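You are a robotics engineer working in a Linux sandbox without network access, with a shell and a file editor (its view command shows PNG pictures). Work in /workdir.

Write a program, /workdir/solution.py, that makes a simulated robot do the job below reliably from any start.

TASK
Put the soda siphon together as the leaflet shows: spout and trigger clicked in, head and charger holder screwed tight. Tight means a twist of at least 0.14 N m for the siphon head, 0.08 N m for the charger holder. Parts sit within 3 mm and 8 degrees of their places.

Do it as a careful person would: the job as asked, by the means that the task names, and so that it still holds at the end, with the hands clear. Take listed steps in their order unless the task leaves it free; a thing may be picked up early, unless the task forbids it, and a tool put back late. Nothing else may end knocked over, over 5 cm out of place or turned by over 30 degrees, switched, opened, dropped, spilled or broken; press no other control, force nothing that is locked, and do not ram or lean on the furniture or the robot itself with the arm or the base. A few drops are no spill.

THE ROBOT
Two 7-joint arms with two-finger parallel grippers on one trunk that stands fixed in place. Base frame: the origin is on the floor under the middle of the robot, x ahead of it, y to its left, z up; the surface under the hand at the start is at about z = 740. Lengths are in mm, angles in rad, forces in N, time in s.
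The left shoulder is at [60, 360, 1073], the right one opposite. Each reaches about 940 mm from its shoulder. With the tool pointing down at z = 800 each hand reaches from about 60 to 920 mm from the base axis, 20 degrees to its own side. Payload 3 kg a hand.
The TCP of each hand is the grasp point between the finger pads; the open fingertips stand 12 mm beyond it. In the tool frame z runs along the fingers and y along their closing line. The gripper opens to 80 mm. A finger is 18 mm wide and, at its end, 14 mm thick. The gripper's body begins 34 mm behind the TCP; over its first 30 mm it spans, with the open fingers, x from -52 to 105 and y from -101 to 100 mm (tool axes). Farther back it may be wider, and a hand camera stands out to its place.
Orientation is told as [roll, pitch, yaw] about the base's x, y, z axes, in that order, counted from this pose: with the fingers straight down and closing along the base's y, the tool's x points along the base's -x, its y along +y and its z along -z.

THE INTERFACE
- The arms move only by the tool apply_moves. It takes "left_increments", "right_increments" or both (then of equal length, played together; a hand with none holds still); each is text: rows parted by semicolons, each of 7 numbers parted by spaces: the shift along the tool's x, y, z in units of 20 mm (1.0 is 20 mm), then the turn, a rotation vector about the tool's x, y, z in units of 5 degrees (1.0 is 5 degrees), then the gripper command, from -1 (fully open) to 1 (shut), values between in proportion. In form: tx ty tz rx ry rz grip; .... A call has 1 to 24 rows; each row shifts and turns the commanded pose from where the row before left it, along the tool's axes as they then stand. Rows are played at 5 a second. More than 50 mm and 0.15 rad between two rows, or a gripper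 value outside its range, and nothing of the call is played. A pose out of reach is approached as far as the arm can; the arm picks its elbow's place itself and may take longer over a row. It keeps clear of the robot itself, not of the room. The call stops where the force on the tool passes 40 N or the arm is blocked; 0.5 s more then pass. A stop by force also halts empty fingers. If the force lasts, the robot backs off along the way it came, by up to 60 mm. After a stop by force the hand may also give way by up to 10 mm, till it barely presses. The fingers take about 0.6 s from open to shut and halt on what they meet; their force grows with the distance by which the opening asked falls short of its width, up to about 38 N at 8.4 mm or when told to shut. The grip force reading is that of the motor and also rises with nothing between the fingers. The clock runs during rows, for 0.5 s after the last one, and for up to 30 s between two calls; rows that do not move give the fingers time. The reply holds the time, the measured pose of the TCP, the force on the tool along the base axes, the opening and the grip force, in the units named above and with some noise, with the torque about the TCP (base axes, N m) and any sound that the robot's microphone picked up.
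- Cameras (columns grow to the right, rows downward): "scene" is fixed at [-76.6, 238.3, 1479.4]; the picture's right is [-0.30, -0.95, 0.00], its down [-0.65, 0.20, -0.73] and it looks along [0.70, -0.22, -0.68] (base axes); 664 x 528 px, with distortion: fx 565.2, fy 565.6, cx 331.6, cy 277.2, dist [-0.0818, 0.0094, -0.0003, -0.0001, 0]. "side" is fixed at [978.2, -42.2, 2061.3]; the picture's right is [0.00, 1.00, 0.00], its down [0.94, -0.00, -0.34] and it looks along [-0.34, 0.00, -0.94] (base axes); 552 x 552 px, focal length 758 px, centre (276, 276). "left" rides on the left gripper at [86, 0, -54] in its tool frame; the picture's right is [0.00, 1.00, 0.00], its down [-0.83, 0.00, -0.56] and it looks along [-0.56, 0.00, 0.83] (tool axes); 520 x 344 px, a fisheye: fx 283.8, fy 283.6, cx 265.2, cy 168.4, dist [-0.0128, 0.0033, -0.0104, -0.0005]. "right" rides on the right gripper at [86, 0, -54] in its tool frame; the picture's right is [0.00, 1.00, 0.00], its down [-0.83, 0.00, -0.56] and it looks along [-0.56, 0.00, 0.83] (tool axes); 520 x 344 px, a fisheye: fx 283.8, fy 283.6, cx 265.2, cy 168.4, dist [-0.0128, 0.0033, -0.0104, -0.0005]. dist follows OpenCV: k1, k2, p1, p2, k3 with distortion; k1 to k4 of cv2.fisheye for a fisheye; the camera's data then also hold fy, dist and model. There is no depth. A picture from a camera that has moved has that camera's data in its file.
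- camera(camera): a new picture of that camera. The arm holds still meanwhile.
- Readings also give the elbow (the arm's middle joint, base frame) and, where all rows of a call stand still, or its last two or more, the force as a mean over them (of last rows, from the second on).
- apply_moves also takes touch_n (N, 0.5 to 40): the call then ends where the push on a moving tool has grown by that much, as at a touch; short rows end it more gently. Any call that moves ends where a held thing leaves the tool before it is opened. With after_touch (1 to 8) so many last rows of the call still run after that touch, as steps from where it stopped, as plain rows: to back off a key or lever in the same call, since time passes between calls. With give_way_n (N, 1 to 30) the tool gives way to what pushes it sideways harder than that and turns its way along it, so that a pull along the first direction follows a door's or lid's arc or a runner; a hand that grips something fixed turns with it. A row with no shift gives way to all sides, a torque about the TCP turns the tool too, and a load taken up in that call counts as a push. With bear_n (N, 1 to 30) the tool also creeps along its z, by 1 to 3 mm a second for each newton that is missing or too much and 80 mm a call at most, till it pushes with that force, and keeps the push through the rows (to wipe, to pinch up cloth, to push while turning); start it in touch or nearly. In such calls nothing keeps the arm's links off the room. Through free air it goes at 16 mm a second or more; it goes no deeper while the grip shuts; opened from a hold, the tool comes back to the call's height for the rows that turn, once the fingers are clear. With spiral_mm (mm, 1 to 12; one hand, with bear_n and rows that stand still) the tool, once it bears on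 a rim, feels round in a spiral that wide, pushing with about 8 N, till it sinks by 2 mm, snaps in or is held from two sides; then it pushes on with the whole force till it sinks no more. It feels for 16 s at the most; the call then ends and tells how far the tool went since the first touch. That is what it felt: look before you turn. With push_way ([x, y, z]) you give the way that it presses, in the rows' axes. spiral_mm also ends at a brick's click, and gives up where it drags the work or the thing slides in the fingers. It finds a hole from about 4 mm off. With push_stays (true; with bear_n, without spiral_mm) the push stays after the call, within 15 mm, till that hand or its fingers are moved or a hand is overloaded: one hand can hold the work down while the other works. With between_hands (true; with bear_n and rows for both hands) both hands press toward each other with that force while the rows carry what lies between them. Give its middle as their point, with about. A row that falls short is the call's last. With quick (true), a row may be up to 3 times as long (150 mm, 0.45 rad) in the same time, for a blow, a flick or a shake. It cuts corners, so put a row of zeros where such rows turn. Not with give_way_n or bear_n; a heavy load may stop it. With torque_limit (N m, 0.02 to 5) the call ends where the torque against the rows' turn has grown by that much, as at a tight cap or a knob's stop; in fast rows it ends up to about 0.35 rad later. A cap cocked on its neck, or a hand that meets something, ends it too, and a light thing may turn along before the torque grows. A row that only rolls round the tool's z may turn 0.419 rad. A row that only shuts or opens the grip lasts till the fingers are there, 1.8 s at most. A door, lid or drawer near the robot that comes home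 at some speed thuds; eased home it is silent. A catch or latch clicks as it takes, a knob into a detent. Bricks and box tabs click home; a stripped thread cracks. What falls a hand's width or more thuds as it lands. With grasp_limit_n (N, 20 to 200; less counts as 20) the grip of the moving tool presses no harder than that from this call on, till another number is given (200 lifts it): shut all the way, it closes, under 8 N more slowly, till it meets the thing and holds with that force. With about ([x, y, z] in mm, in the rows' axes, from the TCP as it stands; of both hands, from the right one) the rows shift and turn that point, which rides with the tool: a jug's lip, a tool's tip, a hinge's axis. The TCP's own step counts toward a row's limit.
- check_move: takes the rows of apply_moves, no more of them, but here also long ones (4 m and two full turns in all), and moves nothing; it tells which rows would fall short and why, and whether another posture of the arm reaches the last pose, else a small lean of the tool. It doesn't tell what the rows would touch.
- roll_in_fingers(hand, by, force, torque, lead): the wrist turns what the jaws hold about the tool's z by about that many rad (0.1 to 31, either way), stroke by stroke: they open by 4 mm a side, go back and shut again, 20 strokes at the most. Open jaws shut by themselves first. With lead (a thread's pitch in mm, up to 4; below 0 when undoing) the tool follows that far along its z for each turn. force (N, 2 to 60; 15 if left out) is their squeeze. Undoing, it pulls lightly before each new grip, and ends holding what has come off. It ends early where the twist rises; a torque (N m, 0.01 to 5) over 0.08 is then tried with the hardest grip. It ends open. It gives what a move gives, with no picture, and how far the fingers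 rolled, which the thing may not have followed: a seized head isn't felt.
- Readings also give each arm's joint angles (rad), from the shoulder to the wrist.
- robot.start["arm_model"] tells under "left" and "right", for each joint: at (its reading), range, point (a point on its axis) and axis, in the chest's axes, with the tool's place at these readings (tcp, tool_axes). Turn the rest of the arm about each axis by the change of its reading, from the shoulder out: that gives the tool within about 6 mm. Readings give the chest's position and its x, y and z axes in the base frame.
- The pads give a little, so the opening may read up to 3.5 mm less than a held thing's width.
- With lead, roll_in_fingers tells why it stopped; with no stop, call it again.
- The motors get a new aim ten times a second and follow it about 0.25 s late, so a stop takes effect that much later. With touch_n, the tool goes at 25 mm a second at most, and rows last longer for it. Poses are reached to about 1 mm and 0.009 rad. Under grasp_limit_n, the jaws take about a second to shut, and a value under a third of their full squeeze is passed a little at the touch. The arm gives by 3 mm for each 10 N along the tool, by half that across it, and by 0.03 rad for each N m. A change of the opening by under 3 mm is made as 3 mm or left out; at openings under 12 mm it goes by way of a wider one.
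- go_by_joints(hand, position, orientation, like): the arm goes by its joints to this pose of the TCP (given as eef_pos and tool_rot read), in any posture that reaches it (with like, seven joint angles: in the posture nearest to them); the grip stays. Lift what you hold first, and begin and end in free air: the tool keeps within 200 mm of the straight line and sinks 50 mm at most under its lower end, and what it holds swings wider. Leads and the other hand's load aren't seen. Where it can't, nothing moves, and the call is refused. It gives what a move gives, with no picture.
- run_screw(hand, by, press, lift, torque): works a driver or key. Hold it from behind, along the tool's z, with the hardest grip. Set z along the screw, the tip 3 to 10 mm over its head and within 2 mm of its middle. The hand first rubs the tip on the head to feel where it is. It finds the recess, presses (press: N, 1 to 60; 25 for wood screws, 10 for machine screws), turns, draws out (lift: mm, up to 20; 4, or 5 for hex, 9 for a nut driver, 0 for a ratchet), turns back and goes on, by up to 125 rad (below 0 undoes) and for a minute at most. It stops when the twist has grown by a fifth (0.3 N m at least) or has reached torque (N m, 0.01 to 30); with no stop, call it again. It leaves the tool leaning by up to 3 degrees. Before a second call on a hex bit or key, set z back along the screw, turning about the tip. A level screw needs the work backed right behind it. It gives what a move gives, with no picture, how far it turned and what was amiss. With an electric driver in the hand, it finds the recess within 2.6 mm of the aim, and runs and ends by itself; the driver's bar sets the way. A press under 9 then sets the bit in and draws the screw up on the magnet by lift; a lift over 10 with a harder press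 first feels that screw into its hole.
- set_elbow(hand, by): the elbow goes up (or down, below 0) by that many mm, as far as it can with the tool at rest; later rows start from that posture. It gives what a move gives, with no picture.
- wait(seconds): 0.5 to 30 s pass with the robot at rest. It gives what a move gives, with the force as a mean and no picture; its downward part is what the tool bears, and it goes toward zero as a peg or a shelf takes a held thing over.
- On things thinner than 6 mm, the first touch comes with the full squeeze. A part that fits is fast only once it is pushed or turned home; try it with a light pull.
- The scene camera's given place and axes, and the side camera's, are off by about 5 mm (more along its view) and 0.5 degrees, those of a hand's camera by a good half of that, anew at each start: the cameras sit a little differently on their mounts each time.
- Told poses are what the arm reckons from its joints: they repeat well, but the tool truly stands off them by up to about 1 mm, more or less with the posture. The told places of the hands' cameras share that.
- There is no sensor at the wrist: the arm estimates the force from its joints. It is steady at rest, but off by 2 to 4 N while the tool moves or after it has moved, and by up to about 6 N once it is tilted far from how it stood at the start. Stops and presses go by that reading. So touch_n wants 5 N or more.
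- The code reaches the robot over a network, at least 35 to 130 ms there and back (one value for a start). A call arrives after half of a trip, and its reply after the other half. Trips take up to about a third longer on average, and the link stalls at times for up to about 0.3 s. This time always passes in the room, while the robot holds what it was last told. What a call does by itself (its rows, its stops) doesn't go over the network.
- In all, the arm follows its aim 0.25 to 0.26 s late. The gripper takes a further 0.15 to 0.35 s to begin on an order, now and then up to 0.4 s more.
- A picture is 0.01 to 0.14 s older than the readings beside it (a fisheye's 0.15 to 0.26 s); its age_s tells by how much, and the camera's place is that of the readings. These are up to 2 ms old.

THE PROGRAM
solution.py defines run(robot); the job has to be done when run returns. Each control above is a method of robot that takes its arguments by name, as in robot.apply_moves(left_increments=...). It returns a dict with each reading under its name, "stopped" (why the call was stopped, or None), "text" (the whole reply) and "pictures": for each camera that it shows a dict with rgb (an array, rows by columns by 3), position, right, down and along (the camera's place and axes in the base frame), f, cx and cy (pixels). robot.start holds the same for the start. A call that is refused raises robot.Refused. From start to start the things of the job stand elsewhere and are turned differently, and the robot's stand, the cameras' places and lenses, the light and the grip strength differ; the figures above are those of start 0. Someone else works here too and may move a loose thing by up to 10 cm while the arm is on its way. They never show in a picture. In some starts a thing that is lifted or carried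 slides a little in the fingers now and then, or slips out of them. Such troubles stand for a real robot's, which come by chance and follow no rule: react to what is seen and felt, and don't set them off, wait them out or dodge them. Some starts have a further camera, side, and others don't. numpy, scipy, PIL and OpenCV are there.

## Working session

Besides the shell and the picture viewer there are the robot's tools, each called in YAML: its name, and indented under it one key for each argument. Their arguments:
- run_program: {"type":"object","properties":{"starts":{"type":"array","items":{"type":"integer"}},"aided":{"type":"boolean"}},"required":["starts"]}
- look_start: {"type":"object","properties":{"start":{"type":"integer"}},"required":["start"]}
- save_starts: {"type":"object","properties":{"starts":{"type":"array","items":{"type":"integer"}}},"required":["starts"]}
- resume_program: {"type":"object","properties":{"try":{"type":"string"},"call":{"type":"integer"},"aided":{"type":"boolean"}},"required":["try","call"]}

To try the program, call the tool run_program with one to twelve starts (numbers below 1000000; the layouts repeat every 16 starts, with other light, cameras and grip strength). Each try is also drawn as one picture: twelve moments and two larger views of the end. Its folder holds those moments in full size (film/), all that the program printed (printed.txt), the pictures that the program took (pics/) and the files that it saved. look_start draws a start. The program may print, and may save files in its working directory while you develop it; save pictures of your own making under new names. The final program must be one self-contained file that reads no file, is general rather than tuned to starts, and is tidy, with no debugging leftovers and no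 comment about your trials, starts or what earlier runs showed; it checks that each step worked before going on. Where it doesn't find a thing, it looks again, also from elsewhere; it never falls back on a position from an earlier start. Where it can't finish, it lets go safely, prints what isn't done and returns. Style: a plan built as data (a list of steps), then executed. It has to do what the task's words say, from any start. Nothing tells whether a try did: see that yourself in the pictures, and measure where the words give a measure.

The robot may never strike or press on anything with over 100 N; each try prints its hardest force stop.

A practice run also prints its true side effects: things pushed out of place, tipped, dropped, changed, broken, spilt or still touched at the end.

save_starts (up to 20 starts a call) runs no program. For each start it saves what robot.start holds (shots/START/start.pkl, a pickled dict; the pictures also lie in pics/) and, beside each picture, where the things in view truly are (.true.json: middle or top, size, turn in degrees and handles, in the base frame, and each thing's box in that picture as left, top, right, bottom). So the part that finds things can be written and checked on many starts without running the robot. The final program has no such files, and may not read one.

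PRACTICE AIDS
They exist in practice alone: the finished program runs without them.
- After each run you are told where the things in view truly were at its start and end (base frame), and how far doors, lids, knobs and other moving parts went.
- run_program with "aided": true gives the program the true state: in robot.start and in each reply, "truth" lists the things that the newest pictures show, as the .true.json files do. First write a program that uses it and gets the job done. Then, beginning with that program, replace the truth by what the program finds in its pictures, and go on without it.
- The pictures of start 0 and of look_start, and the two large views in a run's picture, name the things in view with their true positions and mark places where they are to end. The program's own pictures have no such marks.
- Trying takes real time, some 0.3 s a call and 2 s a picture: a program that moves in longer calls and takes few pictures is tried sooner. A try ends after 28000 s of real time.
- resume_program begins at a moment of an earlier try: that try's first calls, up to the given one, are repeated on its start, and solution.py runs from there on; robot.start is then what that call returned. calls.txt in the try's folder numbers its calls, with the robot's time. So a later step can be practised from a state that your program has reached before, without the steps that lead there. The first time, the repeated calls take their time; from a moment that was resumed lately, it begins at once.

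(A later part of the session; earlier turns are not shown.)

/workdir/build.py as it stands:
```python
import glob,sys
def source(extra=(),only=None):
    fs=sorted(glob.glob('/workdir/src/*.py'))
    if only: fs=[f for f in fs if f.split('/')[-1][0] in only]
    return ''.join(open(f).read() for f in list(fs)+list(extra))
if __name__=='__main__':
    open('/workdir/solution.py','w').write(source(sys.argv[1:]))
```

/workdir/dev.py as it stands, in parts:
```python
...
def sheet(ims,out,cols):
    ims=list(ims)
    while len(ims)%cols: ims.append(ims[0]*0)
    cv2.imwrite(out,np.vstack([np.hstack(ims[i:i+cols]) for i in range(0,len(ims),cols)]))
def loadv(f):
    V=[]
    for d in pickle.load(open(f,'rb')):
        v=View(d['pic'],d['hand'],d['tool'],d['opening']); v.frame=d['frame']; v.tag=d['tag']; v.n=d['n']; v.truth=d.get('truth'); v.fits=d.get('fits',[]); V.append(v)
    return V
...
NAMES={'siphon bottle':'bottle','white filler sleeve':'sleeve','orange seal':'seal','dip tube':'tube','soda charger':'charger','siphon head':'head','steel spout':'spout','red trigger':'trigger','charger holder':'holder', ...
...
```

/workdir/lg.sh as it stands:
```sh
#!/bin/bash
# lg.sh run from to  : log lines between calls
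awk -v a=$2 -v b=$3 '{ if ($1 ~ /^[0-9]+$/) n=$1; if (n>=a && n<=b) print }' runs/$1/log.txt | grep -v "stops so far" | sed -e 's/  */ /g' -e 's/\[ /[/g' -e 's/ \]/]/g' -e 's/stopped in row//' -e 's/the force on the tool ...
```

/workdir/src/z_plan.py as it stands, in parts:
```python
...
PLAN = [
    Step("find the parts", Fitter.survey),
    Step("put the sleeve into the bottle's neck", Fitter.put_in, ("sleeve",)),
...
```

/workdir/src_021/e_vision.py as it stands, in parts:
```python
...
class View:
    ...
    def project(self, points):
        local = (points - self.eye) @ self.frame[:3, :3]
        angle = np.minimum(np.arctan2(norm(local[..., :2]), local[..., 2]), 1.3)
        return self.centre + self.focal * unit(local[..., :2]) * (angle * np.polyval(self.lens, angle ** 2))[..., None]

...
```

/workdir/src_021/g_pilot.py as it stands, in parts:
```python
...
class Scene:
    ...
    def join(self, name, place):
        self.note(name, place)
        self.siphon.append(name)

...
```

View /workdir/runs/023_start31/film.png

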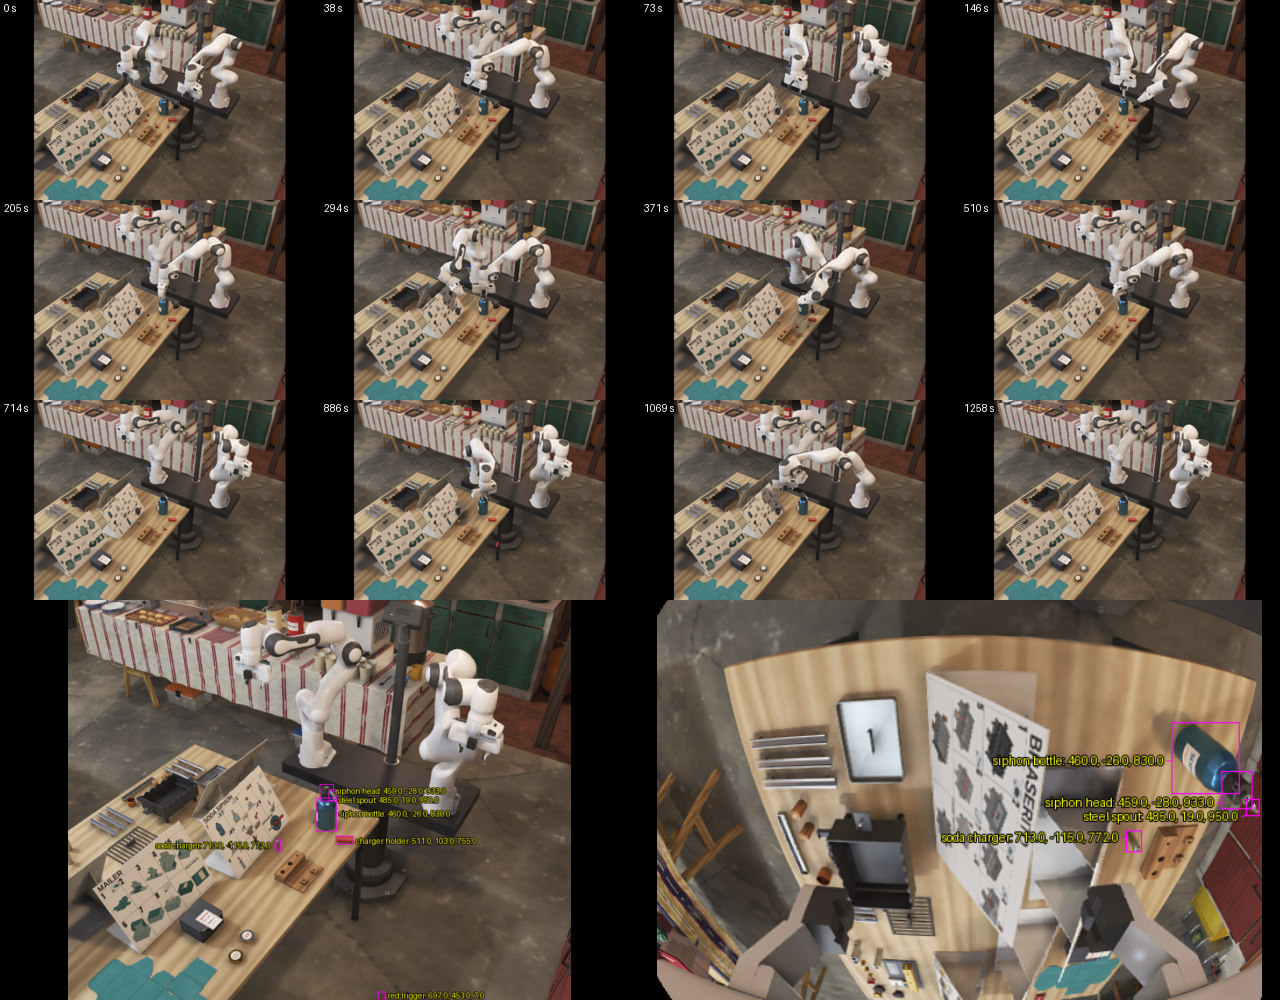

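```bash
cd /workdir && ./lg.sh 023_start31 374 500 170 | grep -v "^ T \(bottle\|sleeve\|seal\|tube\|head\|block\|holder\|charger\|spout\)" | grep -v "look\|track\|judged" | tail -112
```

```text
 = spot [638.3 109.6 747.3] z[0.5, -0.87, 0.07] yaw131.1 cpu6
>> plan_pick
 = plan_pick trigger right tilt 4 merit -3.6 -11.2 w11.6 final False firm True cpu1
>> take trigger
414 t714 go1 l [299.3 520.7 1253.4] [0. -0.2 -0.1] F [-0.2, 0.1, 0.2] Mz -0.01 op 79.9 ff 0.0 q7 -0.57 
415 t718 go1 r [629.3 124.2 1087.7] [0.8 -4.2 -60.1] F [1.6, 0.0, -0.1] Mz -0.07 op 28.3 ff 0.1 q7 1.77 
416 t720 ap11 r [629.6 123.7 819.5] [0.8 -4.2 -60.1] F [0.1, 2.4, -0.5] Mz 0.04 op 24.2 ff 0.1 q7 1.8 
>>> confirm trigger right
 = confirm [638.5 109.6 747.7] z[0.5, -0.87, 0.07] yaw131.1 cpu0
419 t724 ap5 touch=10 r [631.4 120.9 773.] [0.8 -4.2 -60.1] F [1.2, 0.8, 0.3] Mz -0.03 op 24.2 ff 0.1 q7 1.8 
 T trigger [601.0, 18.0, 747.0] 115.0 85 [737.0, 757.0]
420 t726 ap6 touch=7 r [632.3 120.3 754.9] [1.1 -4.2 -60.5] F [1.1, -0.1, -0.6] Mz 0.03 op 24.2 ff 0.0 q7 1.81 
421 t728 ap1 grasp=200 r [632.6 120.1 755.4] [1.1 -4.2 -60.5] F [1.5, 0.9, -0.7] Mz 0.01 op 0.0 ff 16.8 q7 1.81 
422 t729 ap1 r [632.6 120.1 755.4] [1.1 -4.2 -60.5] F [1.5, 1.0, -0.6] Mz 0.02 op 31.0 ff 0.1 q7 1.81 
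423 t730 ap4 r [628.9 123.4 810.3] [1.1 -4.2 -60.4] F [1.4, 2.1, -0.9] Mz -0.05 op 31.0 ff 0.0 q7 1.81 
!! take the right hand missed the trigger
> recover
>> withdraw
424 t733 ap12 r [628.3 123.2 1088.5] [1.1 -4.2 -60.5] F [1.8, 0.1, -1.0] Mz -0.03 op 31.0 ff 0.1 q7 1.77 
> insert trigger
>> plan_pick
 = plan_pick trigger right tilt 4 merit -6.6 -14.2 w11.6 final False firm True cpu2
>> take trigger
425 t736 go1 r [629.1 123.5 1087.3] [1.1 -4.2 -60.5] F [0.5, 0.9, -0.2] Mz 0.09 op 31.0 ff 0.0 q7 1.77 
426 t738 ap11 r [629. 122.3 819.6] [1. -4.3 -60.2] F [1.6, 1.9, 1.0] Mz 0.02 op 25.0 ff 0.1 q7 1.8 
>>> confirm trigger right
!! confirm the trigger is not where it was
> recover
>> withdraw
429 t742 ap9 r [629.7 122.2 1088.1] [0.5 -4.2 -60.1] F [1.9, 1.6, -1.6] Mz -0.17 op 25.0 ff 0.1 q7 1.76 
430 t746 go1 r [300.1 -519.9 1253.] [0. -0.2 0.2] F [1.5, 1.3, -0.3] Mz -0.01 op 25.0 ff 0.0 q7 -0.58 
431 t747 ap1 l [299.7 520.6 1253.3] [0.1 -0.1 0.] F [-2.0, -0.6, -0.5] Mz 0.15 op 79.9 ff 0.1 q7 -0.57 
432 t751 go1 l [686.5 138.8 1088.7] [0.1 14.2 -145.] F [-1.0, -0.5, 0.6] Mz 0.05 op 79.9 ff 0.1 q7 -2.04 
435 t755 go1 l [606.1 203. 1088.2] [-0.2 9.2 -80.3] F [-1.5, 0.1, 0.7] Mz 0.0 op 79.9 ff 0.0 q7 -1.03 
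438 t758 go1 l [601.1 105.1 1089.7] [0.1 22.2 -25.3] F [-1.0, 0.5, -1.1] Mz 0.02 op 79.9 ff 0.0 q7 -0.0 
441 t762 go1 l [449.5 177.1 1087.7] [-0.1 -0.5 -25.4] F [-0.6, -0.9, 0.0] Mz 0.02 op 79.9 ff 0.0 q7 -0.01 
444 t766 go1 l [529.3 39.6 1088.2] [0.1 9.2 30.] F [-1.4, 1.7, 0.1] Mz 0.0 op 79.9 ff 0.0 q7 1.03 
447 t769 go1 l [631. 20.3 1089.] [0.1 14.2 94.6] F [-2.9, 0.0, 0.2] Mz 0.09 op 79.9 ff 0.1 q7 2.0 
> spot trigger 220
 = spot [617.8 28.5 747.4] z[0.2, -0.98, 0.07] yaw113.2 cpu5
> insert trigger
>> plan_pick
>>> any_pick trigger
 = any_pick trigger left tilt 15 merit -2.8 w28.9 firm True at [1.9 3.2 2.4] cpu19
 = plan_pick trigger left tilt 15 merit -2.8 -inf w28.9 final False firm True cpu19
>> take trigger
450 t797 go1 l [630.4 35.1 1091.] [-4.5 14. 10.7] F [-1.0, -0.5, 0.3] Mz 0.09 op 79.9 ff 0.0 q7 0.62 
451 t800 ap11 l [631.6 34.7 820.9] [-4.5 14.2 10.7] F [-1.7, -0.6, -0.1] Mz 0.04 op 42.0 ff 0.2 q7 0.5 
>>> confirm trigger left
 = confirm [617.8 28.5 747.6] z[0.19, -0.98, 0.07] yaw112.6 cpu0
454 t804 ap5 touch=10 l [621. 29.8 774.6] [-4.4 14.2 10.3] F [-1.4, 0.8, 1.4] Mz 0.07 op 42.0 ff 0.1 q7 0.48 
455 t804 ap1 l [621.4 28.9 774.5] [-4.4 14.2 10.3] F [-2.1, 1.3, 1.6] Mz 0.1 op 42.0 ff 0.1 q7 0.49 
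456 t806 ap6 touch=7 l [615.6 26.3 756.9] [-4.5 14.2 10.3] F [-0.6, 0.3, 1.7] Mz 0.2 op 42.0 ff 0.1 q7 0.48 
457 t808 ap1 grasp=200 l [616. 26.4 757.1] [-4.5 14.2 9.9] F [-1.8, 1.3, 0.8] Mz 0.16 op 29.5 ff 22.8 q7 0.48 
 T trigger [599.0, 19.0, 748.0] 111.0 86 [738.0, 758.0]
458 t810 ap5 l [617. 26.6 802.7] [-4.4 14.2 9.9] F [-1.8, 0.0, -0.9] Mz 0.04 op 29.5 ff 22.5 q7 0.5 
 T trigger [600.0, 19.0, 793.0] 111.0 86 [784.0, 803.0]
>> set_down left
>>> plan_drop left
 = plan_drop [644.1 89.9 757.2] z[-0.25, 0.06, -0.97] yaw148.9 merit -10.4 cpu4
459 t817 ap12 l [616.6 25.9 1090.7] [-4.2 14. 10.1] F [-1.5, 0.5, -1.2] Mz -0.04 op 29.5 ff 22.3 q7 0.63 
 T trigger [600.0, 18.0, 1081.0] 115.0 86 [1072.0, 1091.0]
460 t819 go1 l [643.6 90. 1091.] [-4.3 14.1 -30.9] F [-1.3, -1.3, 0.3] Mz 0.08 op 29.5 ff 23.1 q7 -0.1 
 T trigger [626.0, 95.0, 1082.0] 72.0 86 [1072.0, 1091.0]
461 t822 ap13 l [643.6 89.3 787.8] [-4.3 14. -30.9] F [-1.0, 0.2, 0.6] Mz 0.02 op 29.5 ff 22.8 q7 -0.13 
 T trigger [626.0, 95.0, 778.0] 73.0 86 [769.0, 788.0]
462 t825 ap11 touch=6 l [643.5 89.7 756.6] [-4.6 14.2 -31.4] F [-1.7, -0.5, 1.3] Mz 0.18 op 29.5 ff 23.2 q7 -0.14 STOP  11 (left hand): touch
 T trigger [626.0, 95.0, 747.0] 66.0 86 [738.0, 757.0]
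463 t827 wa1 secon=0.8 l [643.4 89.8 756.6] [-4.6 14.2 -31.4] F [-1.9, -0.5, 1.4] Mz 0.19 op 29.5 ff 22.7 q7 -0.14 
463 t827 wa1 secon=0.8 r [300.3 -519.9 1253.] [0. -0.2 0.1] F [1.6, 0.0, -0.7] Mz 0.07 op 25.0 ff 0.1 q7 -0.57 
>>> let_go left
464 t828 ap1 l [643.4 89.8 756.7] [-4.6 14.2 -31.4] F [-1.3, 0.5, 1.0] Mz 0.14 op 44.4 ff 0.1 q7 -0.14 
 T trigger [626.0, 95.0, 747.0] 71.0 85 [737.0, 757.0]
465 t830 ap4 l [656.7 87. 810.4] [-4.6 14.2 -31.4] F [-2.5, -0.8, -1.6] Mz -0.06 op 44.4 ff 0.1 q7 -0.14 
466 t832 ap12 l [657.5 88.1 1090.5] [-4.6 14.2 -31.4] F [-0.1, 0.1, -1.0] Mz 0.1 op 44.4 ff 0.0 q7 -0.12 
467 t834 ap1 l [657.4 88.1 1090.6] [-4.6 14.2 -31.4] F [-0.6, 0.0, -0.1] Mz 0.08 op 79.9 ff 0.1 q7 -0.12 
468 t837 go1 l [687.4 137.5 1088.8] [0. 14.3 -145.4] F [-2.7, -0.1, -1.5] Mz -0.06 op 79.9 ff 0.0 q7 -2.04 
471 t841 go1 l [605.5 203.2 1088.4] [-0.2 9.2 -80.] F [-1.1, -1.1, -0.1] Mz 0.08 op 79.9 ff 0.2 q7 -1.03 
474 t844 go1 l [601. 105.5 1089.] [0.1 22. -25.3] F [-2.8, 0.5, -0.4] Mz 0.05 op 79.9 ff 0.0 q7 -0.01 
477 t848 go1 l [450.3 176.8 1087.8] [0. -0.8 -25.4] F [-1.0, 0.4, -0.3] Mz 0.16 op 79.9 ff 0.1 q7 -0.0 
480 t851 go1 l [529.2 39.2 1089.] [0.3 9. 29.9] F [-3.0, 0.4, 0.3] Mz 0.01 op 79.9 ff 0.1 q7 1.03 
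483 t855 go1 l [631.1 20.2 1089.1] [0. 14.3 95.1] F [-2.9, 0.2, 0.0] Mz 0.26 op 79.9 ff 0.1 q7 2.02 
>>> spot trigger 220
 = spot [645.1 90.6 747.2] z[-0.54, -0.84, 0.07] yaw68.9 cpu4
>> plan_pick
 = plan_pick trigger right tilt 4 merit -3.5 -11.1 w11.6 final False firm True cpu1
>> take trigger
486 t866 go1 l [299.2 520.3 1253.1] [0.1 -0.1 -0.1] F [-0.6, 0.0, -0.3] Mz 0.03 op 79.9 ff 0.1 q7 -0.57 
487 t871 go1 r [639.9 94.6 1087.3] [1. -4.3 -122.3] F [0.4, 0.9, 0.2] Mz -0.1 op 25.0 ff 0.1 q7 -3.41 
488 t873 ap11 r [653.1 106. 820.2] [1. -4.3 -122.4] F [0.0, 0.8, -1.4] Mz 0.03 op 25.0 ff 0.1 q7 -3.37 
>>> confirm trigger right
 = confirm [645.1 90.6 747.4] z[-0.53, -0.84, 0.07] yaw69.2 cpu0
491 t878 ap5 touch=10 r [652. 102.1 772.7] [0.5 -4.1 -122.4] F [1.8, 0.8, 0.8] Mz 0.07 op 25.0 ff 0.0 q7 -3.39 
492 t880 ap6 touch=7 r [651.4 101.4 755.6] [1. -4.3 -121.9] F [1.5, 2.1, -0.9] Mz 0.1 op 25.0 ff 0.0 q7 -3.39 
493 t881 ap1 grasp=200 r [651.4 101.5 755.7] [1. -4.3 -121.9] F [1.7, 2.1, -0.8] Mz 0.1 op 11.0 ff 23.2 q7 -3.39 
 T trigger [625.0, 95.0, 748.0] 56.0 85 [738.0, 757.0]
494 t882 ap5 r [651.3 100.2 799.8] [1. -4.3 -121.9] F [1.6, 0.7, -0.7] Mz -0.08 op 11.0 ff 23.1 q7 -3.39 
 T trigger [625.0, 94.0, 792.0] 56.0 85 [782.0, 801.0]
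>> hand_over right
495 t886 ap12 r [641. 90.1 1090.1] [1. -4.1 -121.9] F [-0.6, 1.5, -1.2] Mz -0.01 op 0.0 ff 18.1 q7 -3.43 STOP  12 (right hand): the held thing left the tool; the commande
 | heard: thud
 T trigger [685.0, 254.0, 688.0] -77.0 156 [658.0, 717.0]
496 t888 wa1 secon=0.8 l [299.5 520.3 1253.2] [0.1 0. -0.1] F [-1.5, -0.4, 0.6] Mz -0.07 op 79.9 ff 0.0 q7 -0.57 
496 t888 wa1 secon=0.8 r [641. 89.9 1090.2] [1. -4.3 -121.9] F [0.3, 1.4, -0.9] Mz 0.0 op 0.0 ff 17.7 q7 -3.43 
 | heard: thud, thud
 T trigger [697.0, 453.0, 7.0] 110.0 85 [-3.0, 17.0]
!! hand_over the trigger slipped out of the right hand
> recover
>> withdraw
497 t892 go1 r [299.7 -520.1 1252.9] [0.1 -0.3 -0.3] F [-1.2, 0.8, -1.7] Mz -0.05 op 0.0 ff 18.2 q7 -0.57 
498 t893 ap1 l [299.5 520.3 1253.1] [0.1 0. -0.1] F [-3.0, -0.2, 0.1] Mz 0.0 op 79.9 ff 0.1 q7 -0.57 
499 t896 go1 l [677. 125.3 1088.4] [0.1 14. -146.7] F [-2.7, 1.4, -1.1] Mz -0.07 op 79.9 ff 0.2 q7 -2.04 
```

```bash
cd /workdir && cat > sl1.py <<'E'
import sys,re,glob
import numpy as np
np.set_printoptions(precision=0,suppress=True)
for d in sorted(sum([glob.glob('runs/'+p+'_*') for p in sys.argv[1:]],[])):
    try: lines=open(d+'/log.txt').read().split('\n')
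    except: continue
    last={}
    for i,l in enumerate(lines):
        m=re.match(r'(\d+) t\d+ (\w+) .*?\b([lr]) \[(.*?)\]',l)
        if m and not m[2].startswith('wa'): last[m[3]]=(m[1],m[2],np.array(m[4].split(),float))
        m=re.match(r'!! (\w+) the (\w+) slipped out of the (\w)',l)
        if m:
            n=m[2]; end=None; pick=''; c=last[m[3]]
            for k in lines[i:i+400]:
                mm=re.match(r'\s+= spot \[(.*?)\]',k)
                if mm: end=np.array(mm[1].split(),float); 
                if k.startswith('> take') or k.startswith('>> take'): break
            for k in lines[:i][::-1]:
                if '= plan_pick' in k or '= any_pick' in k: pick=re.search(r'w[\d.]+',k)[0]; break
            print(d[5:],c[0],c[1],m[1],n,pick,c[2],end,None if end is None else round(np.hypot(*(end-c[2])[:2])))
E
python3 sl1.py 018 019 021 023
```

```text
018_start16 123 go1 insert seal w29.8 [ 427. -106. 1090.] None None
018_start24 76 ap12 insert sleeve w30 [ 788.  -52. 1128.] [579. -81. 748.] 211
018_start24 597 ap12 set_down spout w28.4 [ 398.  -26. 1039.] [433.  -6. 749.] 40
018_start24 773 go1 insert charger w17.8 [ 751.   23. 1133.] [551.  -8. 750.] 203
018_start24 878 ap13 set_down charger w17.8 [389.  -6. 906.] [551.  -8. 750.] 162
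019_start16 113 ap12 insert seal w29.8 [296.  91. 928.] [334.  42. 740.] 62
019_start17 202 ap5 take spout w17.8 [ 561. -161.  792.] [ 557. -161.  748.] 4
019_start18 228 ap12 set_down spout w17.8 [859. -59. 874.] [873. -46. 758.] 18
019_start22 226 go1 set_down trigger w17.8 [ 649.  -98. 1089.] [ 686. -131.  747.] 50
019_start23 76 ap12 insert sleeve w30 [ 688. -222. 1144.] [ 691. -221.  741.] 3
019_start23 106 go1 insert sleeve w30 [ 650. -208. 1145.] [ 647. -207.  750.] 4
021_start21 133 go1 set_down seal w29.8 [ 618. -175. 1092.] [594. -65. 744.] 112
021_start21 590 ap12 insert charger w17.8 [ 730. -173. 1019.] [ 732. -175.  740.] 3
021_start23 76 ap5 take sleeve w30 [ 688. -221.  854.] [ 688. -221.  741.] 0
021_start23 240 ap5 take spout w28.4 [ 839. -198.  796.] [ 835. -192.  748.] 7
021_start24 232 ap12 insert head w49.8 [ 402.   16. 1105.] [398.  15. 740.] 4
021_start24 501 ap12 hand_over trigger w11.6 [ 654. -144.  969.] [ 626. -196.  748.] 59
021_start26 228 ap12 insert head w49.8 [ 465. -132.  912.] [ 675. -321.  785.] 283
023_start17 191 ap12 set_down spout w28.4 [ 561. -161.  905.] [ 512. -153.  748.] 50
023_start17 562 go1 hand_over trigger w11.6 [ 488.   59. 1098.] [542.  83. 748.] 59
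023_start17 646 ap5 take charger w17.8 [ 669. -106.  839.] [ 669. -107.  740.] 1
023_start24 483 ap12 insert charger w17.8 [ 806.   77. 1127.] [772.  76. 749.] 34
023_start24 565 ap12 insert holder w29.6 [ 471. -113.  998.] [472. -98. 755.] 15
023_start26 468 ap12 hand_over spout w7.6 [ 472. -125.  910.] [501. -71. 747.] 61
023_start31 495 ap12 hand_over trigger w11.6 [ 641.   90. 1090.] None None
```

```bash
cd /workdir && grep -n "STOP" runs/023_start24/log.txt | grep -v "force on the tool changed" | cut -c1-260; grep -n "====\|!!\|= plan_\|= any_pick" runs/023_start26/log.txt | cut -c1-150 | sed -n 8,40p
```

```text
584:322 t576 ap4 bear_=26 l [296.8 -66.2 933.1] [  -0.1    0.1 -149.8] F [-0.7, 0.6, -1.8] Mz -0.07 op 49.1 ff 29.9 q7 -1.66 STOP stopped in row 4 (left hand): the force on the tool passed its limit at 40 N (the readings are from after the stop); the commanded
908:483 t859 ap12  l [ 805.6   76.6 1127.3] [  0.1  15.  165.1] F [0.5, -2.0, -0.1] Mz 0.05 op 11.3 ff 0.0 q7 -3.01 STOP stopped in row 12 (left hand): the held thing left the tool; the commanded pose is now the measured one
1042:565 t1018 ap12  l [ 470.6 -112.7  998.4] [   0.5  -29.8 -105.6] F [2.1, -1.2, 1.5] Mz -0.26 op 23.4 ff 0.1 q7 -1.59 STOP stopped in row 8 (left hand): the held thing left the tool; the commanded pose is now the measured one
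281:==== have the spout within easy reach (after call 172)
282:==== have the trigger within easy reach (after call 172)
284:   = any_pick trigger right tilt 3 merit -5.4 w8.0 firm False at [ 2.2 20.  16.9] cpu6
303:   = plan_drop [630.3 -92.4 758.4] z[-0.05, 0.02, -1.0] yaw-81.3 merit -8.1 cpu1
334:==== have the charger within easy reach (after call 211)
335:==== have the holder within easy reach (after call 211)
336:==== set the head on the neck (after call 211)
339:   = plan_pick head right tilt 0 merit -0.3 -0.6 w49.8 final True firm True cpu1
439:==== screw the head tight (after call 277)
713:==== click the spout in (after call 384)
716:   = plan_pick spout right tilt 5 merit -6.4 -15.0 w7.6 final False firm True cpu1
733:!! take the right hand missed the spout
739:   = plan_pick spout right tilt 5 merit -10.4 -19.0 w7.6 final False firm True cpu1
745:!! confirm the spout is not where it was
767:   = any_pick spout right tilt 17 merit -5.0 w16.0 firm False at [-2.9 -5.5 14.9] cpu6
768:   = plan_pick spout right tilt 17 merit -5.0 -inf w16.0 final False firm False cpu6
783:   = plan_drop [ 454.2 -150.9  758.9] z[-0.2, -0.22, -0.95] yaw-128.4 merit -9.3 cpu4
816:   = plan_pick spout left tilt 5 merit -1.8 -9.3 w7.6 final False firm True cpu1
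837:!! hand_over the spout slipped out of the left hand
859:   = plan_pick spout left tilt 5 merit -1.9 -9.4 w7.6 final False firm True cpu1
962:==== click the trigger in (after call 542)
965:   = plan_pick trigger left tilt 4 merit -1.3 -9.0 w11.6 final False firm True cpu1
1076:==== stand the charger in the head (after call 598)
1079:   = plan_pick charger right tilt 0 merit 0.0 0.0 w17.8 final True firm True cpu2
1149:==== set the holder over the charger (after call 639)
1152:   = plan_pick holder right tilt 45 merit -4.5 -4.9 w29.6 final True firm True cpu1
1229:==== screw the holder tight (after call 677)
1459:==== take the hands clear (after call 743)
```

```bash
cd /workdir && ./lg.sh 023_start24 316 334 150 | grep -v "^ T \(sleeve\|seal\|tube\|block\|holder\|charger\|spout\|trigger\)"; echo; grep -h "bear_=2[06]" runs/023_start*/log.txt | grep " ap4 " | sed -e 's/  */ /g' | awk '{print $4, $0}' | sed -e 's/\(bear_=..\).* F \[\(.*\)\] Mz \(\S*\).*/\1 \2 \3/' | awk '{print $1,$4,$5}' | tr '\n' '|'; echo; ./lg.sh 023_start26 222 262 150 | grep -v "^ T \(sleeve\|seal\|tube\|block\|holder\|charger\|spout\|trigger\)" | grep -v look
```

```text
316 t567 ap3 touch=10 l [295.3 -64.5 954.] [-0.1 0.1 -93.7] F [-1.2, -1.0, 0.5] Mz -0.12 op 65.5 ff 0.1 q7 -0.52 
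317 t568 ap1 l [295.2 -64.9 954.2] [-0.1 0.1 -93.7] F [-1.0, -1.2, 0.6] Mz -0.05 op 65.5 ff 0.1 q7 -0.52 
318 t570 ap7 touch=7 l [296.6 -65. 935.9] [0.3 0.3 -93.3] F [0.4, 1.9, -0.7] Mz -0.07 op 65.5 ff 0.0 q7 -0.69 
319 t571 ap1 grasp=200 l [296.2 -65.1 935.8] [0.4 0.3 -93.] F [0.0, 0.8, -0.9] Mz -0.12 op 49.5 ff 31.2 q7 -0.69 
 T head [297.0, -64.0, 934.0] -3.0 0 [906.0, 962.0]
> stroke left head
320 t572 ap3 bear_=15 torqu=0.8 l [296.8 -66.4 935.7] [0.1 0. -149.9] F [-2.4, 2.2, 14.9] Mz -0.21 op 49.5 ff 31.0 q7 -1.64 
 T bottle [297.0, -67.0, 830.0] -95.0 0 [740.0, 921.0]
 T head [299.0, -66.0, 933.0] -60.0 0 [905.0, 962.0]
321 t574 ap4 bear_=20 l [297. -66.2 935.6] [0.1 0. -149.8] F [-2.8, 2.8, 17.2] Mz -0.22 op 49.5 ff 30.8 q7 -1.64 
 T bottle [297.0, -67.0, 830.0] -95.0 0 [740.0, 920.0]
322 t576 ap4 bear_=26 l [296.8 -66.2 933.1] [-0.1 0.1 -149.8] F [-0.7, 0.6, -1.8] Mz -0.07 op 49.1 ff 29.9 q7 -1.66 STOP  4 (left hand): the force on 
 T head [299.0, -66.0, 933.0] -60.0 0 [905.0, 961.0]
323 t580 ap19 bear_=26 torqu=0.8 l [299.8 -68.6 932.8] [0. 0.1 155.7] F [0.4, -1.4, 27.5] Mz 0.25 op 49.5 ff 30.4 q7 -2.6 
 T bottle [300.0, -69.0, 830.0] -102.0 0 [740.0, 920.0]
 T head [302.0, -70.0, 933.0] -114.0 0 [905.0, 961.0]
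324 t581 ap2 bear_=26 torqu=0.8 l [299.7 -69.2 932.7] [0. 0.1 150.3] F [2.4, -0.6, 24.3] Mz 0.22 op 49.5 ff 30.2 q7 -2.7 
 T bottle [300.0, -70.0, 830.0] -106.0 0 [740.0, 920.0]
 T head [301.0, -71.0, 933.0] -120.0 0 [905.0, 961.0]
325 t582 ap2 bear_=26 torqu=0.8 l [298.9 -69.2 932.8] [0. 0.2 144.1] F [2.5, -1.9, 27.1] Mz 0.27 op 49.5 ff 30.8 q7 -2.8 
 T bottle [299.0, -70.0, 830.0] -112.0 0 [740.0, 920.0]
 T head [301.0, -71.0, 933.0] -126.0 0 [905.0, 961.0]
326 t583 ap2 bear_=26 torqu=0.8 l [298.9 -69.1 932.8] [0. 0.1 137.8] F [-1.8, -0.1, 24.9] Mz 0.49 op 49.5 ff 30.3 q7 -2.91 
 T bottle [299.0, -70.0, 830.0] -118.0 0 [740.0, 920.0]
 T head [301.0, -71.0, 933.0] -132.0 0 [905.0, 961.0]
 = stroke True turned 1107 cpu0
327 t584 ap3 l [297.5 -67.8 933.2] [0.1 0.2 137.4] F [0.2, -4.5, 1.6] Mz 0.16 op 49.5 ff 30.6 q7 -2.9 
 T bottle [298.0, -69.0, 830.0] -119.0 1 [740.0, 921.0]
 T head [299.0, -70.0, 933.0] -133.0 0 [905.0, 962.0]
328 t586 ap1 l [297.6 -67.9 933.3] [0.1 0.1 137.3] F [0.3, -2.0, -1.3] Mz 0.11 op 65.5 ff 0.0 q7 -2.91 
 T bottle [296.0, -72.0, 831.0] -119.0 2 [739.0, 924.0]
 T head [294.0, -75.0, 934.0] -133.0 2 [905.0, 964.0]
329 t587 ap4 l [296.8 -67.1 976.2] [-0.2 -0.2 137.3] F [0.2, -1.0, -1.3] Mz -0.27 op 65.5 ff 0.0 q7 -2.74 
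 T bottle [291.0, -75.0, 830.0] -120.0 0 [740.0, 920.0]
 T head [292.0, -76.0, 933.0] -134.0 0 [905.0, 961.0]
> watch left
330 t589 ap1 r [300.2 -520. 1252.7] [0.3 0.1 0.1] F [-1.0, -0.7, -0.3] Mz -0.14 op 80.0 ff 0.1 q7 -0.57 
331 t592 go1 r [529.5 -65.5 1112.] [0.1 -43.7 -180.] F [-0.5, 3.1, -0.6] Mz 0.17 op 80.0 ff 0.1 q7 -2.64 
332 t594 ap8 r [469.8 -64.4 999.] [0.1 -43.8 179.9] F [1.1, 1.5, 0.4] Mz 0.1 op 80.0 ff 0.0 q7 -2.71 
 = watch 280 cpu0
334 look l view 61

bear_=20 20.5 0.13|bear_=26 26.5 0.14|bear_=20 19.1 -0.17|bear_=26 26.2 -0.16|bear_=20 19.8 -0.18|bear_=26 26.5 -0.22|bear_=20 20.5 0.17|bear_=26 23.9 0.15|bear_=20 19.5 -0.22|bear_=26 25.0 -0.2|bear_=20 19.8 -0.04|bear_=26 24.4 -0.07|bear_=20 17.2 -0.22|bear_=26 -1.8 -0.07|bear_=20 19.7 0.0|bear_=26 25.0 0.04|bear_=20 22.2 0.01|bear_=26 25.7 -0.15|bear_=20 22.0 -0.03|bear_=26 24.6 0.0|bear_=20 20.2 -0.09|bear_=26 27.0 -0.05|bear_=20 19.8 0.1|bear_=26 25.1 0.1|bear_=20 20.4 0.14|bear_=26 25.4 0.11|bear_=20 18.9 0.23|bear_=26 25.9 0.22|bear_=20 20.4 0.1|bear_=26 24.9 0.1|bear_=20 19.9 -0.01|bear_=26 26.7 -0.04|bear_=20 19.1 0.04|bear_=26 25.8 0.0|bear_=20 19.5 0.21|bear_=26 23.7 0.08|
222 t381 ap5 r [504.8 -291.5 989.9] [0.5 -0.1 -60.6] F [-2.2, 0.5, -0.6] Mz 0.25 op 49.8 ff 17.1 q7 1.2 
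 T head [504.0, -290.0, 988.0] 29.0 1 [960.0, 1017.0]
>> watch right
223 t383 ap1 l [300.7 519.1 1253.8] [-0.1 -0.1 -0.3] F [-0.3, -1.0, -1.5] Mz -0.03 op 80.0 ff 0.0 q7 -0.57 
224 t386 go1 l [622.8 -88.9 1113.2] [-0.2 -43.6 -119.7] F [-0.4, -1.1, 0.0] Mz -0.01 op 80.0 ff 0.1 q7 -1.78 
225 t388 ap7 l [590.6 -141.1 1023.5] [0.3 -43.8 -120.6] F [-0.2, 0.5, 1.8] Mz 0.09 op 80.0 ff 0.1 q7 -1.85 
 T head [504.0, -290.0, 988.0] 29.0 1 [959.0, 1017.0]
 = watch 280 cpu1
>> align right
 T head [504.0, -290.0, 988.0] 29.0 1 [960.0, 1017.0]
 track head 0.63 mid [503.8 -290. 988.5] [505.5 -291.7 960.5] z[-0.03, -0.0, 1.0] yaw-150.8 moved [0.5 0.1 1.1] [0.5 0.9 -0.3]
 track bottle 0.53 mid [504.4 -291.4 830.] [504.4 -291.4 740.] z[0.0, 0.0, 1.0] yaw0.0 moved [-0.1 0.5 0.] [0. 0. 0.]
 = align floor 6.0 tool [504.4 -291.6 933.9] z[-0.02, -0.0, -1.0] yaw119.5 change [-0. 0.4 -7.1] [0.9 0.5 0.5] cpu1
230 t393 ap4 r [505.1 -291.9 972.6] [-0.7 0.8 -60.6] F [-1.8, -0.5, -0.2] Mz 0.15 op 49.8 ff 17.0 q7 1.19 
 T head [504.0, -290.0, 971.0] 29.0 1 [943.0, 1000.0]
231 t395 ap5 touch=5 r [504.3 -291.1 956.2] [-1.1 0.3 -60.6] F [-0.8, 0.4, 0.5] Mz 0.15 op 49.8 ff 17.0 q7 1.21 
 T head [503.0, -289.0, 955.0] 29.0 1 [926.0, 983.0]
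>> align right
 T head [503.0, -289.0, 955.0] 29.0 1 [927.0, 984.0]
 track head 0.60 mid [503.1 -289.3 955.3] [504. -291.2 927.3] z[0.0, 0.01, 1.0] yaw-150.9 moved [0.2 -0.2 -0.1] [0.1 0. -0.1]
 track bottle 0.50 mid [504.6 -292. 830.] [504.6 -292. 740.] z[0.0, 0.0, 1.0] yaw0.0 moved [0.2 -0.5 0.] [0. 0. 0.]
 = align floor 6.0 tool [504.5 -291.9 933.9] z[-0.02, 0.0, -1.0] yaw119.5 change [0. -0.4 0.1] [0. 0.1 -0.] cpu1
>> lower right
236 t399 ap2 r [504.4 -292.5 951.] [-0.7 0.8 -60.6] F [-1.6, -0.8, 0.0] Mz 0.11 op 49.8 ff 16.5 q7 1.19 
 T head [503.0, -291.0, 950.0] 29.0 1 [921.0, 978.0]
237 t401 ap5 touch=5 r [504.4 -291.2 944.3] [-1.2 0.3 -60.6] F [-1.4, -0.3, -0.5] Mz 0.15 op 49.8 ff 17.2 q7 1.21 
 T head [503.0, -289.0, 943.0] 29.0 1 [915.0, 972.0]
238 t402 ap2 touch=5 r [504.4 -292.5 940.3] [-0.7 0.7 -60.6] F [-1.1, -0.7, 0.8] Mz 0.14 op 49.8 ff 16.7 q7 1.19 
 T bottle [504.0, -292.0, 830.0] -30.0 0 [740.0, 921.0]
 T head [503.0, -290.0, 939.0] 29.0 0 [911.0, 967.0]
 = lower True cpu0
>> let_go right
239 t403 ap1 r [504.4 -292.5 940.3] [-0.7 0.7 -60.6] F [0.1, -0.7, 0.2] Mz 0.13 op 64.8 ff 0.1 q7 1.19 
 T bottle [503.0, -292.0, 830.0] -30.0 0 [740.0, 920.0]
 T head [502.0, -290.0, 939.0] 29.0 0 [911.0, 967.0]
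240 t404 ap4 r [505.2 -292.3 994.9] [-0.7 0.7 -60.6] F [-0.9, -0.8, -0.9] Mz 0.1 op 64.8 ff 0.1 q7 1.19 
 track bottle 0.36 mid [503.5 -291.3 830.] [503.5 -291.3 740.] z[0.0, 0.0, 1.0] yaw0.0 moved [-1.1 0.7 0.] [0. 0. 0.]
> recover
>> withdraw
245 t408 ap3 l [621.3 -90.7 1023.9] [-0.1 -43.9 -119.9] F [0.0, -0.7, -1.2] Mz 0.0 op 80.0 ff 0.1 q7 -1.9 
246 t410 ap3 l [621.7 -90.2 1112.2] [-0.2 -43.8 -119.7] F [-1.1, 0.2, 0.4] Mz 0.02 op 80.0 ff 0.0 q7 -1.78 
247 t411 ap6 r [505.2 -292.2 1087.5] [-0.7 0.7 -60.6] F [-1.3, -0.1, 1.0] Mz 0.1 op 64.8 ff 0.1 q7 1.19 
248 t414 go1 l [300.2 518.9 1253.4] [0.1 -0.1 -0.2] F [1.1, -1.1, -1.8] Mz -0.09 op 80.0 ff 0.0 q7 -0.57 
249 t416 ap1 r [505.7 -292.2 1087.2] [-0.7 0.7 -60.6] F [-1.7, 0.7, 0.6] Mz 0.12 op 79.8 ff 0.1 q7 1.19 
250 t417 go1 r [532.1 -222.3 1087.4] [0.1 14.1 -111.5] F [-0.9, 0.5, 2.0] Mz 0.07 op 79.8 ff 0.1 q7 2.0 
253 t421 go1 r [427.5 -212.8 1088.] [0.1 9.2 -46.1] F [-0.8, -0.3, 1.1] Mz 0.1 op 79.8 ff 0.2 q7 1.05 
256 t424 go1 r [479. -295.9 1088.8] [0.3 22.1 8.8] F [-2.2, -0.7, -0.7] Mz 0.2 op 79.8 ff 0.1 q7 0.0 
259 t427 go1 r [313.6 -322. 1086.7] [0.3 -0.7 8.6] F [-0.7, -0.3, -0.9] Mz 0.21 op 79.8 ff 0.1 q7 -0.01 
262 t431 go1 r [456.3 -390.3 1087.9] [0.2 9. 63.9] F [-1.0, 0.1, -0.5] Mz 0.11 op 79.8 ff 0.1 q7 -1.06 
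```

```bash
cd /workdir && cat > tw2.py <<'E'
import sys,re,glob
for d in sorted(sum([glob.glob('runs/'+p+'*') for p in sys.argv[1:]],[])):
    out=[]
    for l in open(d+'/log.txt'):
        m=re.match(r'\d+ t\d+ ap(\d+) bear_=(\d+)( torqu)?.* F \[(.*?)\] Mz (\S+)',l)
        if l.startswith('==== screw'): out.append('\n   '+l.split()[3]); on=True
        elif l.startswith('===='): on=False
        elif m and on and int(m[2])>15: out.append(('' if m[3] else 'i')+m[5]+('!' if 'STOP' in l else ''))
    print(d[5:],' '.join(out))
E
python3 tw2.py 023; ./lg.sh 023_start26 239 245 150; grep -n "track bottle" runs/023*/log.txt | awk '{print $4}' | sort -n | head -30 | tr '\n' ' '; grep -n "^FOUND" src/*.py
```

```text
023_start17 
   head i0.13 i0.14 0.13 0.29 i-0.17 i-0.16 0.09 0.16 0.19 0.14 i-0.18 i-0.22 0.04 0.12 0.45 0.26 i0.17 i0.15 0.16 0.31 0.38 0.34 0.47 
   holder i-0.22 i-0.2 -0.22 i-0.04 i-0.07 0.19 0.22 0.22 0.07
023_start24 
   head i-0.22 i-0.07! 0.25 0.22 0.27 0.49 
   holder i0.0 i0.04 0.07 0.21 0.27 0.33
023_start25 
   head i0.01 i-0.15 0.06 i-0.03 i0.0 0.03 0.12 0.24 0.32 
   holder i-0.09 i-0.05 0.23 0.28 0.27 i0.1 i0.1 0.35 0.33 0.32 0.39
023_start26 
   head i0.14 i0.11 0.24 0.25 i0.23 i0.22 0.51 0.6 0.49 0.55 
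   holder i0.1 i0.1 0.44 0.58 0.52 0.41
023_start30 
   head i-0.01 i-0.04 0.37 0.4 0.37 0.3 
   holder i0.04 i0.0 0.12 0.29 0.1 0.38
023_start31 
   head i0.21 i0.08 0.44 0.34 0.46 0.42
239 t403 ap1 r [504.4 -292.5 940.3] [-0.7 0.7 -60.6] F [0.1, -0.7, 0.2] Mz 0.13 op 64.8 ff 0.1 q7 1.19 
 T bottle [503.0, -292.0, 830.0] -30.0 0 [740.0, 920.0]
 T sleeve [503.0, -291.0, 882.0] 15.0 0 [851.0, 914.0]
 T seal [503.0, -291.0, 918.0] 69.0 0 [914.0, 923.0]
 T head [502.0, -290.0, 939.0] 29.0 0 [911.0, 967.0]
240 t404 ap4 r [505.2 -292.3 994.9] [-0.7 0.7 -60.6] F [-0.9, -0.8, -0.9] Mz 0.1 op 64.8 ff 0.1 q7 1.19 
242 look r view 53
244 look l view 54
 track bottle 0.36 mid [503.5 -291.3 830.] [503.5 -291.3 740.] z[0.0, 0.0, 1.0] yaw0.0 moved [-1.1 0.7 0.] [0. 0. 0.]
> recover
>> withdraw
245 t408 ap3 l [621.3 -90.7 1023.9] [-0.1 -43.9 -119.9] F [0.0, -0.7, -1.2] Mz 0.0 op 80.0 ff 0.1 q7 -1.9 
0.36 0.41 0.41 0.41 0.42 0.43 0.48 0.49 0.50 0.52 0.53 0.53 0.53 0.54 0.54 0.54 0.54 0.55 0.55 0.55 0.56 0.56 0.56 0.57 0.57 0.57 0.57 0.57 0.57 0.57 src/f_finder.py:5:FOUND = 0.36
```

```bash
cd /workdir && cat dev.py | head -40; sed -n '/^class View/,/^def /p' src/e_vision.py
```

```text
import build,pickle,time,sys,glob,json
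exec(build.source(only=getattr(sys,'ONLY',None)))
np.set_printoptions(precision=2,suppress=True,linewidth=200)
def mkviews(D):
    off={h:np.mean([d['pic']['position']-(pose(d['tool'][:3,3],axes_zy(d['pic']['along'],d['pic']['down'])@CAMERA_MOUNT[:3,:3].T)@CAMERA_MOUNT)[:3,3] for d in D if d['hand']==h],0) for h in HANDS}
    V=[]
    for d in D:
        p=d['pic']; T=pose(p['position']-off[d['hand']],axes_zy(p['along'],p['down']))@inverse(CAMERA_MOUNT)
        v=View(p,d['hand'],T,d.get('opening',80)); v.tag=d['tag']; v.truth=d.get('truth'); V.append(v)
    return V
def apply_cal(V,mounts,offs):
    for v in V:
        v.tool=pose(offs[v.hand])@v.tool; v.frame=v.tool@mounts[v.hand]; v.__dict__.pop('free',None)
def draw(view,shape,place,half=60,scale=4,blockers=(),centre=None,text=''):
    pts,px,n,w=view.outline(shape,place,blockers)
    c=view.project(carry(place,shape.middle) if centre is None else centre); x0,y0=np.round(c).astype(int)-half
    im=cv2.warpAffine(view.rgb[:,:,::-1],np.array([[scale,0,-(x0-0.5)*scale-0.5],[0,scale,-(y0-0.5)*scale-0.5]],float),(int(2*half*scale),int(2*half*scale)),flags=cv2.INTER_CUBIC)
    for p in px:
        q=(p-[x0-0.5,y0-0.5])*scale-0.5; cv2.circle(im,(int(round(q[0])),int(round(q[1]))),1,(0,255,0),-1)
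    cv2.putText(im,text,(3,13),0,0.45,(0,255,255),1)
    return im
def sheet(ims,out,cols):
    ims=list(ims)
    while len(ims)%cols: ims.append(ims[0]*0)
    cv2.imwrite(out,np.vstack([np.hstack(ims[i:i+cols]) for i in range(0,len(ims),cols)]))
def loadv(f):
    V=[]
    for d in pickle.load(open(f,'rb')):
        v=View(d['pic'],d['hand'],d['tool'],d['opening']); v.frame=d['frame']; v.tag=d['tag']; v.n=d['n']; v.truth=d.get('truth'); v.fits=d.get('fits',[]); V.append(v)
    return V
def drawfits(v,fits,half=100,scale=2.5,centre=None,text=''):
    c=v.project(np.array(centre,float)) if centre is not None else np.array([260,172]); x0,y0=np.round(c).astype(int)-half
    im=cv2.warpAffine(v.rgb[:,:,::-1],np.array([[scale,0,-(x0-0.5)*scale-0.5],[0,scale,-(y0-0.5)*scale-0.5]],float),(int(2*half*scale),int(2*half*scale)),flags=cv2.INTER_CUBIC)
    for k,(n,P) in enumerate(fits):
        for p in v.outline(SHAPES[n],P)[1]:
            q=(p-[x0-0.5,y0-0.5])*scale-0.5; cv2.circle(im,(int(round(q[0])),int(round(q[1]))),1,[(0,255,0),(255,0,255),(0,255,255),(255,255,0)][k%4],-1)
    cv2.putText(im,text,(3,13),0,0.45,(0,255,255),1)
    return im
NAMES={'siphon bottle':'bottle','white filler sleeve':'sleeve','orange seal':'seal','dip tube':'tube','soda charger':'charger','siphon head':'head','steel spout':'spout','red trigger':'trigger','charger holder':'holder','drying block':'block'}
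def survey_file(s): return glob.glob(f'/workdir/runs/01[67]_start{s}/data.pkl')[0]
class View:
    """One picture of a hand's fisheye camera."""

    def __init__(self, picture, hand, tool, opening, mount=CAMERA_MOUNT):
        self.picture, self.hand, self.tool, self.opening = picture, hand, tool, opening
        self.rgb = picture["rgb"]
        self.focal = np.array([picture["f"], picture.get("fy", picture["f"])])
        self.centre = np.array([picture["cx"], picture["cy"]])
        self.lens = np.r_[np.asarray(picture["dist"])[::-1], 1.0]
        self.frame = tool @ mount

    def recalibrated(self, mount, offset):
        return View(self.picture, self.hand, pose(offset) @ self.tool, self.opening, mount)

    @property
    def eye(self):
        return self.frame[:3, 3]

    def project(self, points):
        local = (points - self.eye) @ self.frame[:3, :3]
        angle = np.minimum(np.arctan2(norm(local[..., :2]), local[..., 2]), 1.3)
        return self.centre + self.focal * unit(local[..., :2]) * (angle * np.polyval(self.lens, angle ** 2))[..., None]

    def rays(self, pixels):
        """Directions in the camera's own axes."""
        flat = (pixels - self.centre) / self.focal
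        angle = bent = norm(flat)
        for _ in range(8):
            angle = bent / np.polyval(self.lens, angle ** 2)
        return np.concatenate([unit(flat) * np.sin(angle)[..., None], np.cos(angle)[..., None]], -1)

    @cached_property
    def smooth(self):
        return cv2.GaussianBlur(self.rgb.astype(np.float32), (0, 0), 0.6)

    @cached_property
    def free(self):
        """Where the picture shows something other than the hand itself."""
        height, width = self.rgb.shape[:2]
        pixels = np.dstack(np.meshgrid(np.arange(width), np.arange(height)))
        mask = (norm((pixels - self.centre) / self.focal) < 1.02).astype(np.uint8)
        mask[:3] = mask[-3:] = mask[:, :3] = mask[:, -3:] = 0
        for solid in finger_solids(self.opening) + HAND_BODY[:1]:
            corners = carry(self.tool @ solid.frame, lattice(-np.array(solid.half), solid.half, 8))
            cv2.fillConvexPoly(mask, cv2.convexHull(np.round(self.project(corners)).astype(np.int32)), 0)
        return cv2.erode(mask, np.ones((5, 5), np.uint8)).astype(np.float32)

    @cached_property
    def grain(self):
        """The edges' strength from 0 to 1, as a vector at twice the angle of their normal."""
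        logs = np.log(self.smooth + 20)
        dx, dy = (cv2.Sobel(logs, cv2.CV_32F, k, 1 - k) / 8 for k in (1, 0))
        field = np.dstack([np.sum(dx * dx - dy * dy, 2), np.sum(2 * dx * dy, 2)])
        return field / (norm(field)[..., None] + 0.05 ** 2) * self.free[..., None]

    @cached_property
    def looks(self):
        """For each pixel: redness, yellowness, brightness against the picture's, and edges round it."""
        red, green, blue = np.log(self.smooth + 8).transpose(2, 0, 1)
        return np.dstack([red - green, green - blue, red - np.percentile(red, 75).astype(np.float32),
                          cv2.GaussianBlur(norm(self.grain), (0, 0), 2.0)])

    def shows(self, points, blockers=()):
        seen = sample(self.free, self.project(points)) > 0.99
        for solid in blockers:
            if solid.distance(self.eye) > 10:
                seen &= ~solid.hides(points, self.eye)
        return seen

    def outline(self, shape, place, blockers=()):
        """The shape's edges in this picture: points in the shape's frame, pixels, normals, weights."""
        points, along, outer = shape.edges(carry(inverse(place), self.eye))
        world = carry(place, points)
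        pixels = self.project(world)
        run = self.project(carry(place, points + 0.1 * along)) - pixels
        scale = norm(run) * 10 * norm(world - self.eye) / self.focal[0]
        seen = self.shows(world, blockers) & (scale > 0.25)
        weights = np.minimum(scale, 1) * np.where(outer, 1.0, 0.6)
        return points[seen], pixels[seen], unit(run[seen, ::-1] * [1, -1]), weights[seen]

    def contrast(self, pixels, normals, offsets):
        """How sharply the colour changes across each edge, at offsets along its normal, from 0 to 1."""
        lines = pixels[:, None] + normals[:, None] * offsets[:, None]
        side = np.stack([normals[:, 1], -normals[:, 0]], 1)[:, None]
        ahead, behind = (sum(sample(self.smooth, lines + 0.7 * way * normals[:, None] + k * side) for k in (-1, 1)) / 2
                         for way in (1, -1))
        return norm(ahead - behind) / (norm(ahead + behind) / 2 + 60)


# ---------------------------------------------------------------- fitting a shape to pictures

@dataclass
class Fit:
    place: np.ndarray
    score: float


def best_of(fits):
```

```bash
cd /workdir && cat > mo1.py <<'E'
from dev import *
ims=[]
for s in range(16,32):
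    f=(glob.glob(f'runs/02[13]_start{s}/data.pkl')+glob.glob(f'runs/01[89]_start{s}/data.pkl'))
    if not f: continue
    V=[v for v in loadv(f[0]) if v.tag=='find the parts']
    T={}
    for v in V:
        for t in v.truth or []:
            if t['name'] in NAMES: T[NAMES[t['name']]]=t['centre']
    y0=T['bottle'][1]
    xs=np.arange(1150,100,-4.); ys=np.arange(y0+600,y0-500,-4.)
    P=np.dstack([*np.meshgrid(xs,ys,indexing='ij'),np.full((len(xs),len(ys)),740.)])
    S=[]
    for v in V:
        px=v.project(P).astype(np.float32); c=cv2.remap(v.rgb,px[...,0],px[...,1],1).astype(float); ok=cv2.remap(v.free,px[...,0],px[...,1],1)>0.99
        c[~ok]=np.nan; S.append(c)
    im=np.nan_to_num(np.nanmedian(S,0)).astype(np.uint8)[:,:,::-1].copy()
    for n,c in T.items(): cv2.circle(im,(int((ys[0]-c[1])/4),int((xs[0]-c[0])/4)),2,(255,0,255),-1)
    cv2.circle(im,(int((ys[0]-0)/4),int((xs[0]-110)/4)),4,(0,255,0),-1)
    cv2.putText(im,f'{s} y0={y0:.0f}',(3,13),0,0.45,(0,255,255),1); ims.append(im[:262,:275])
sheet(ims,'mo1.png',4)
E
python3 mo1.py 2>&1 | grep -v -i "warn\|nanmedian"
```

```text
(no output)
```

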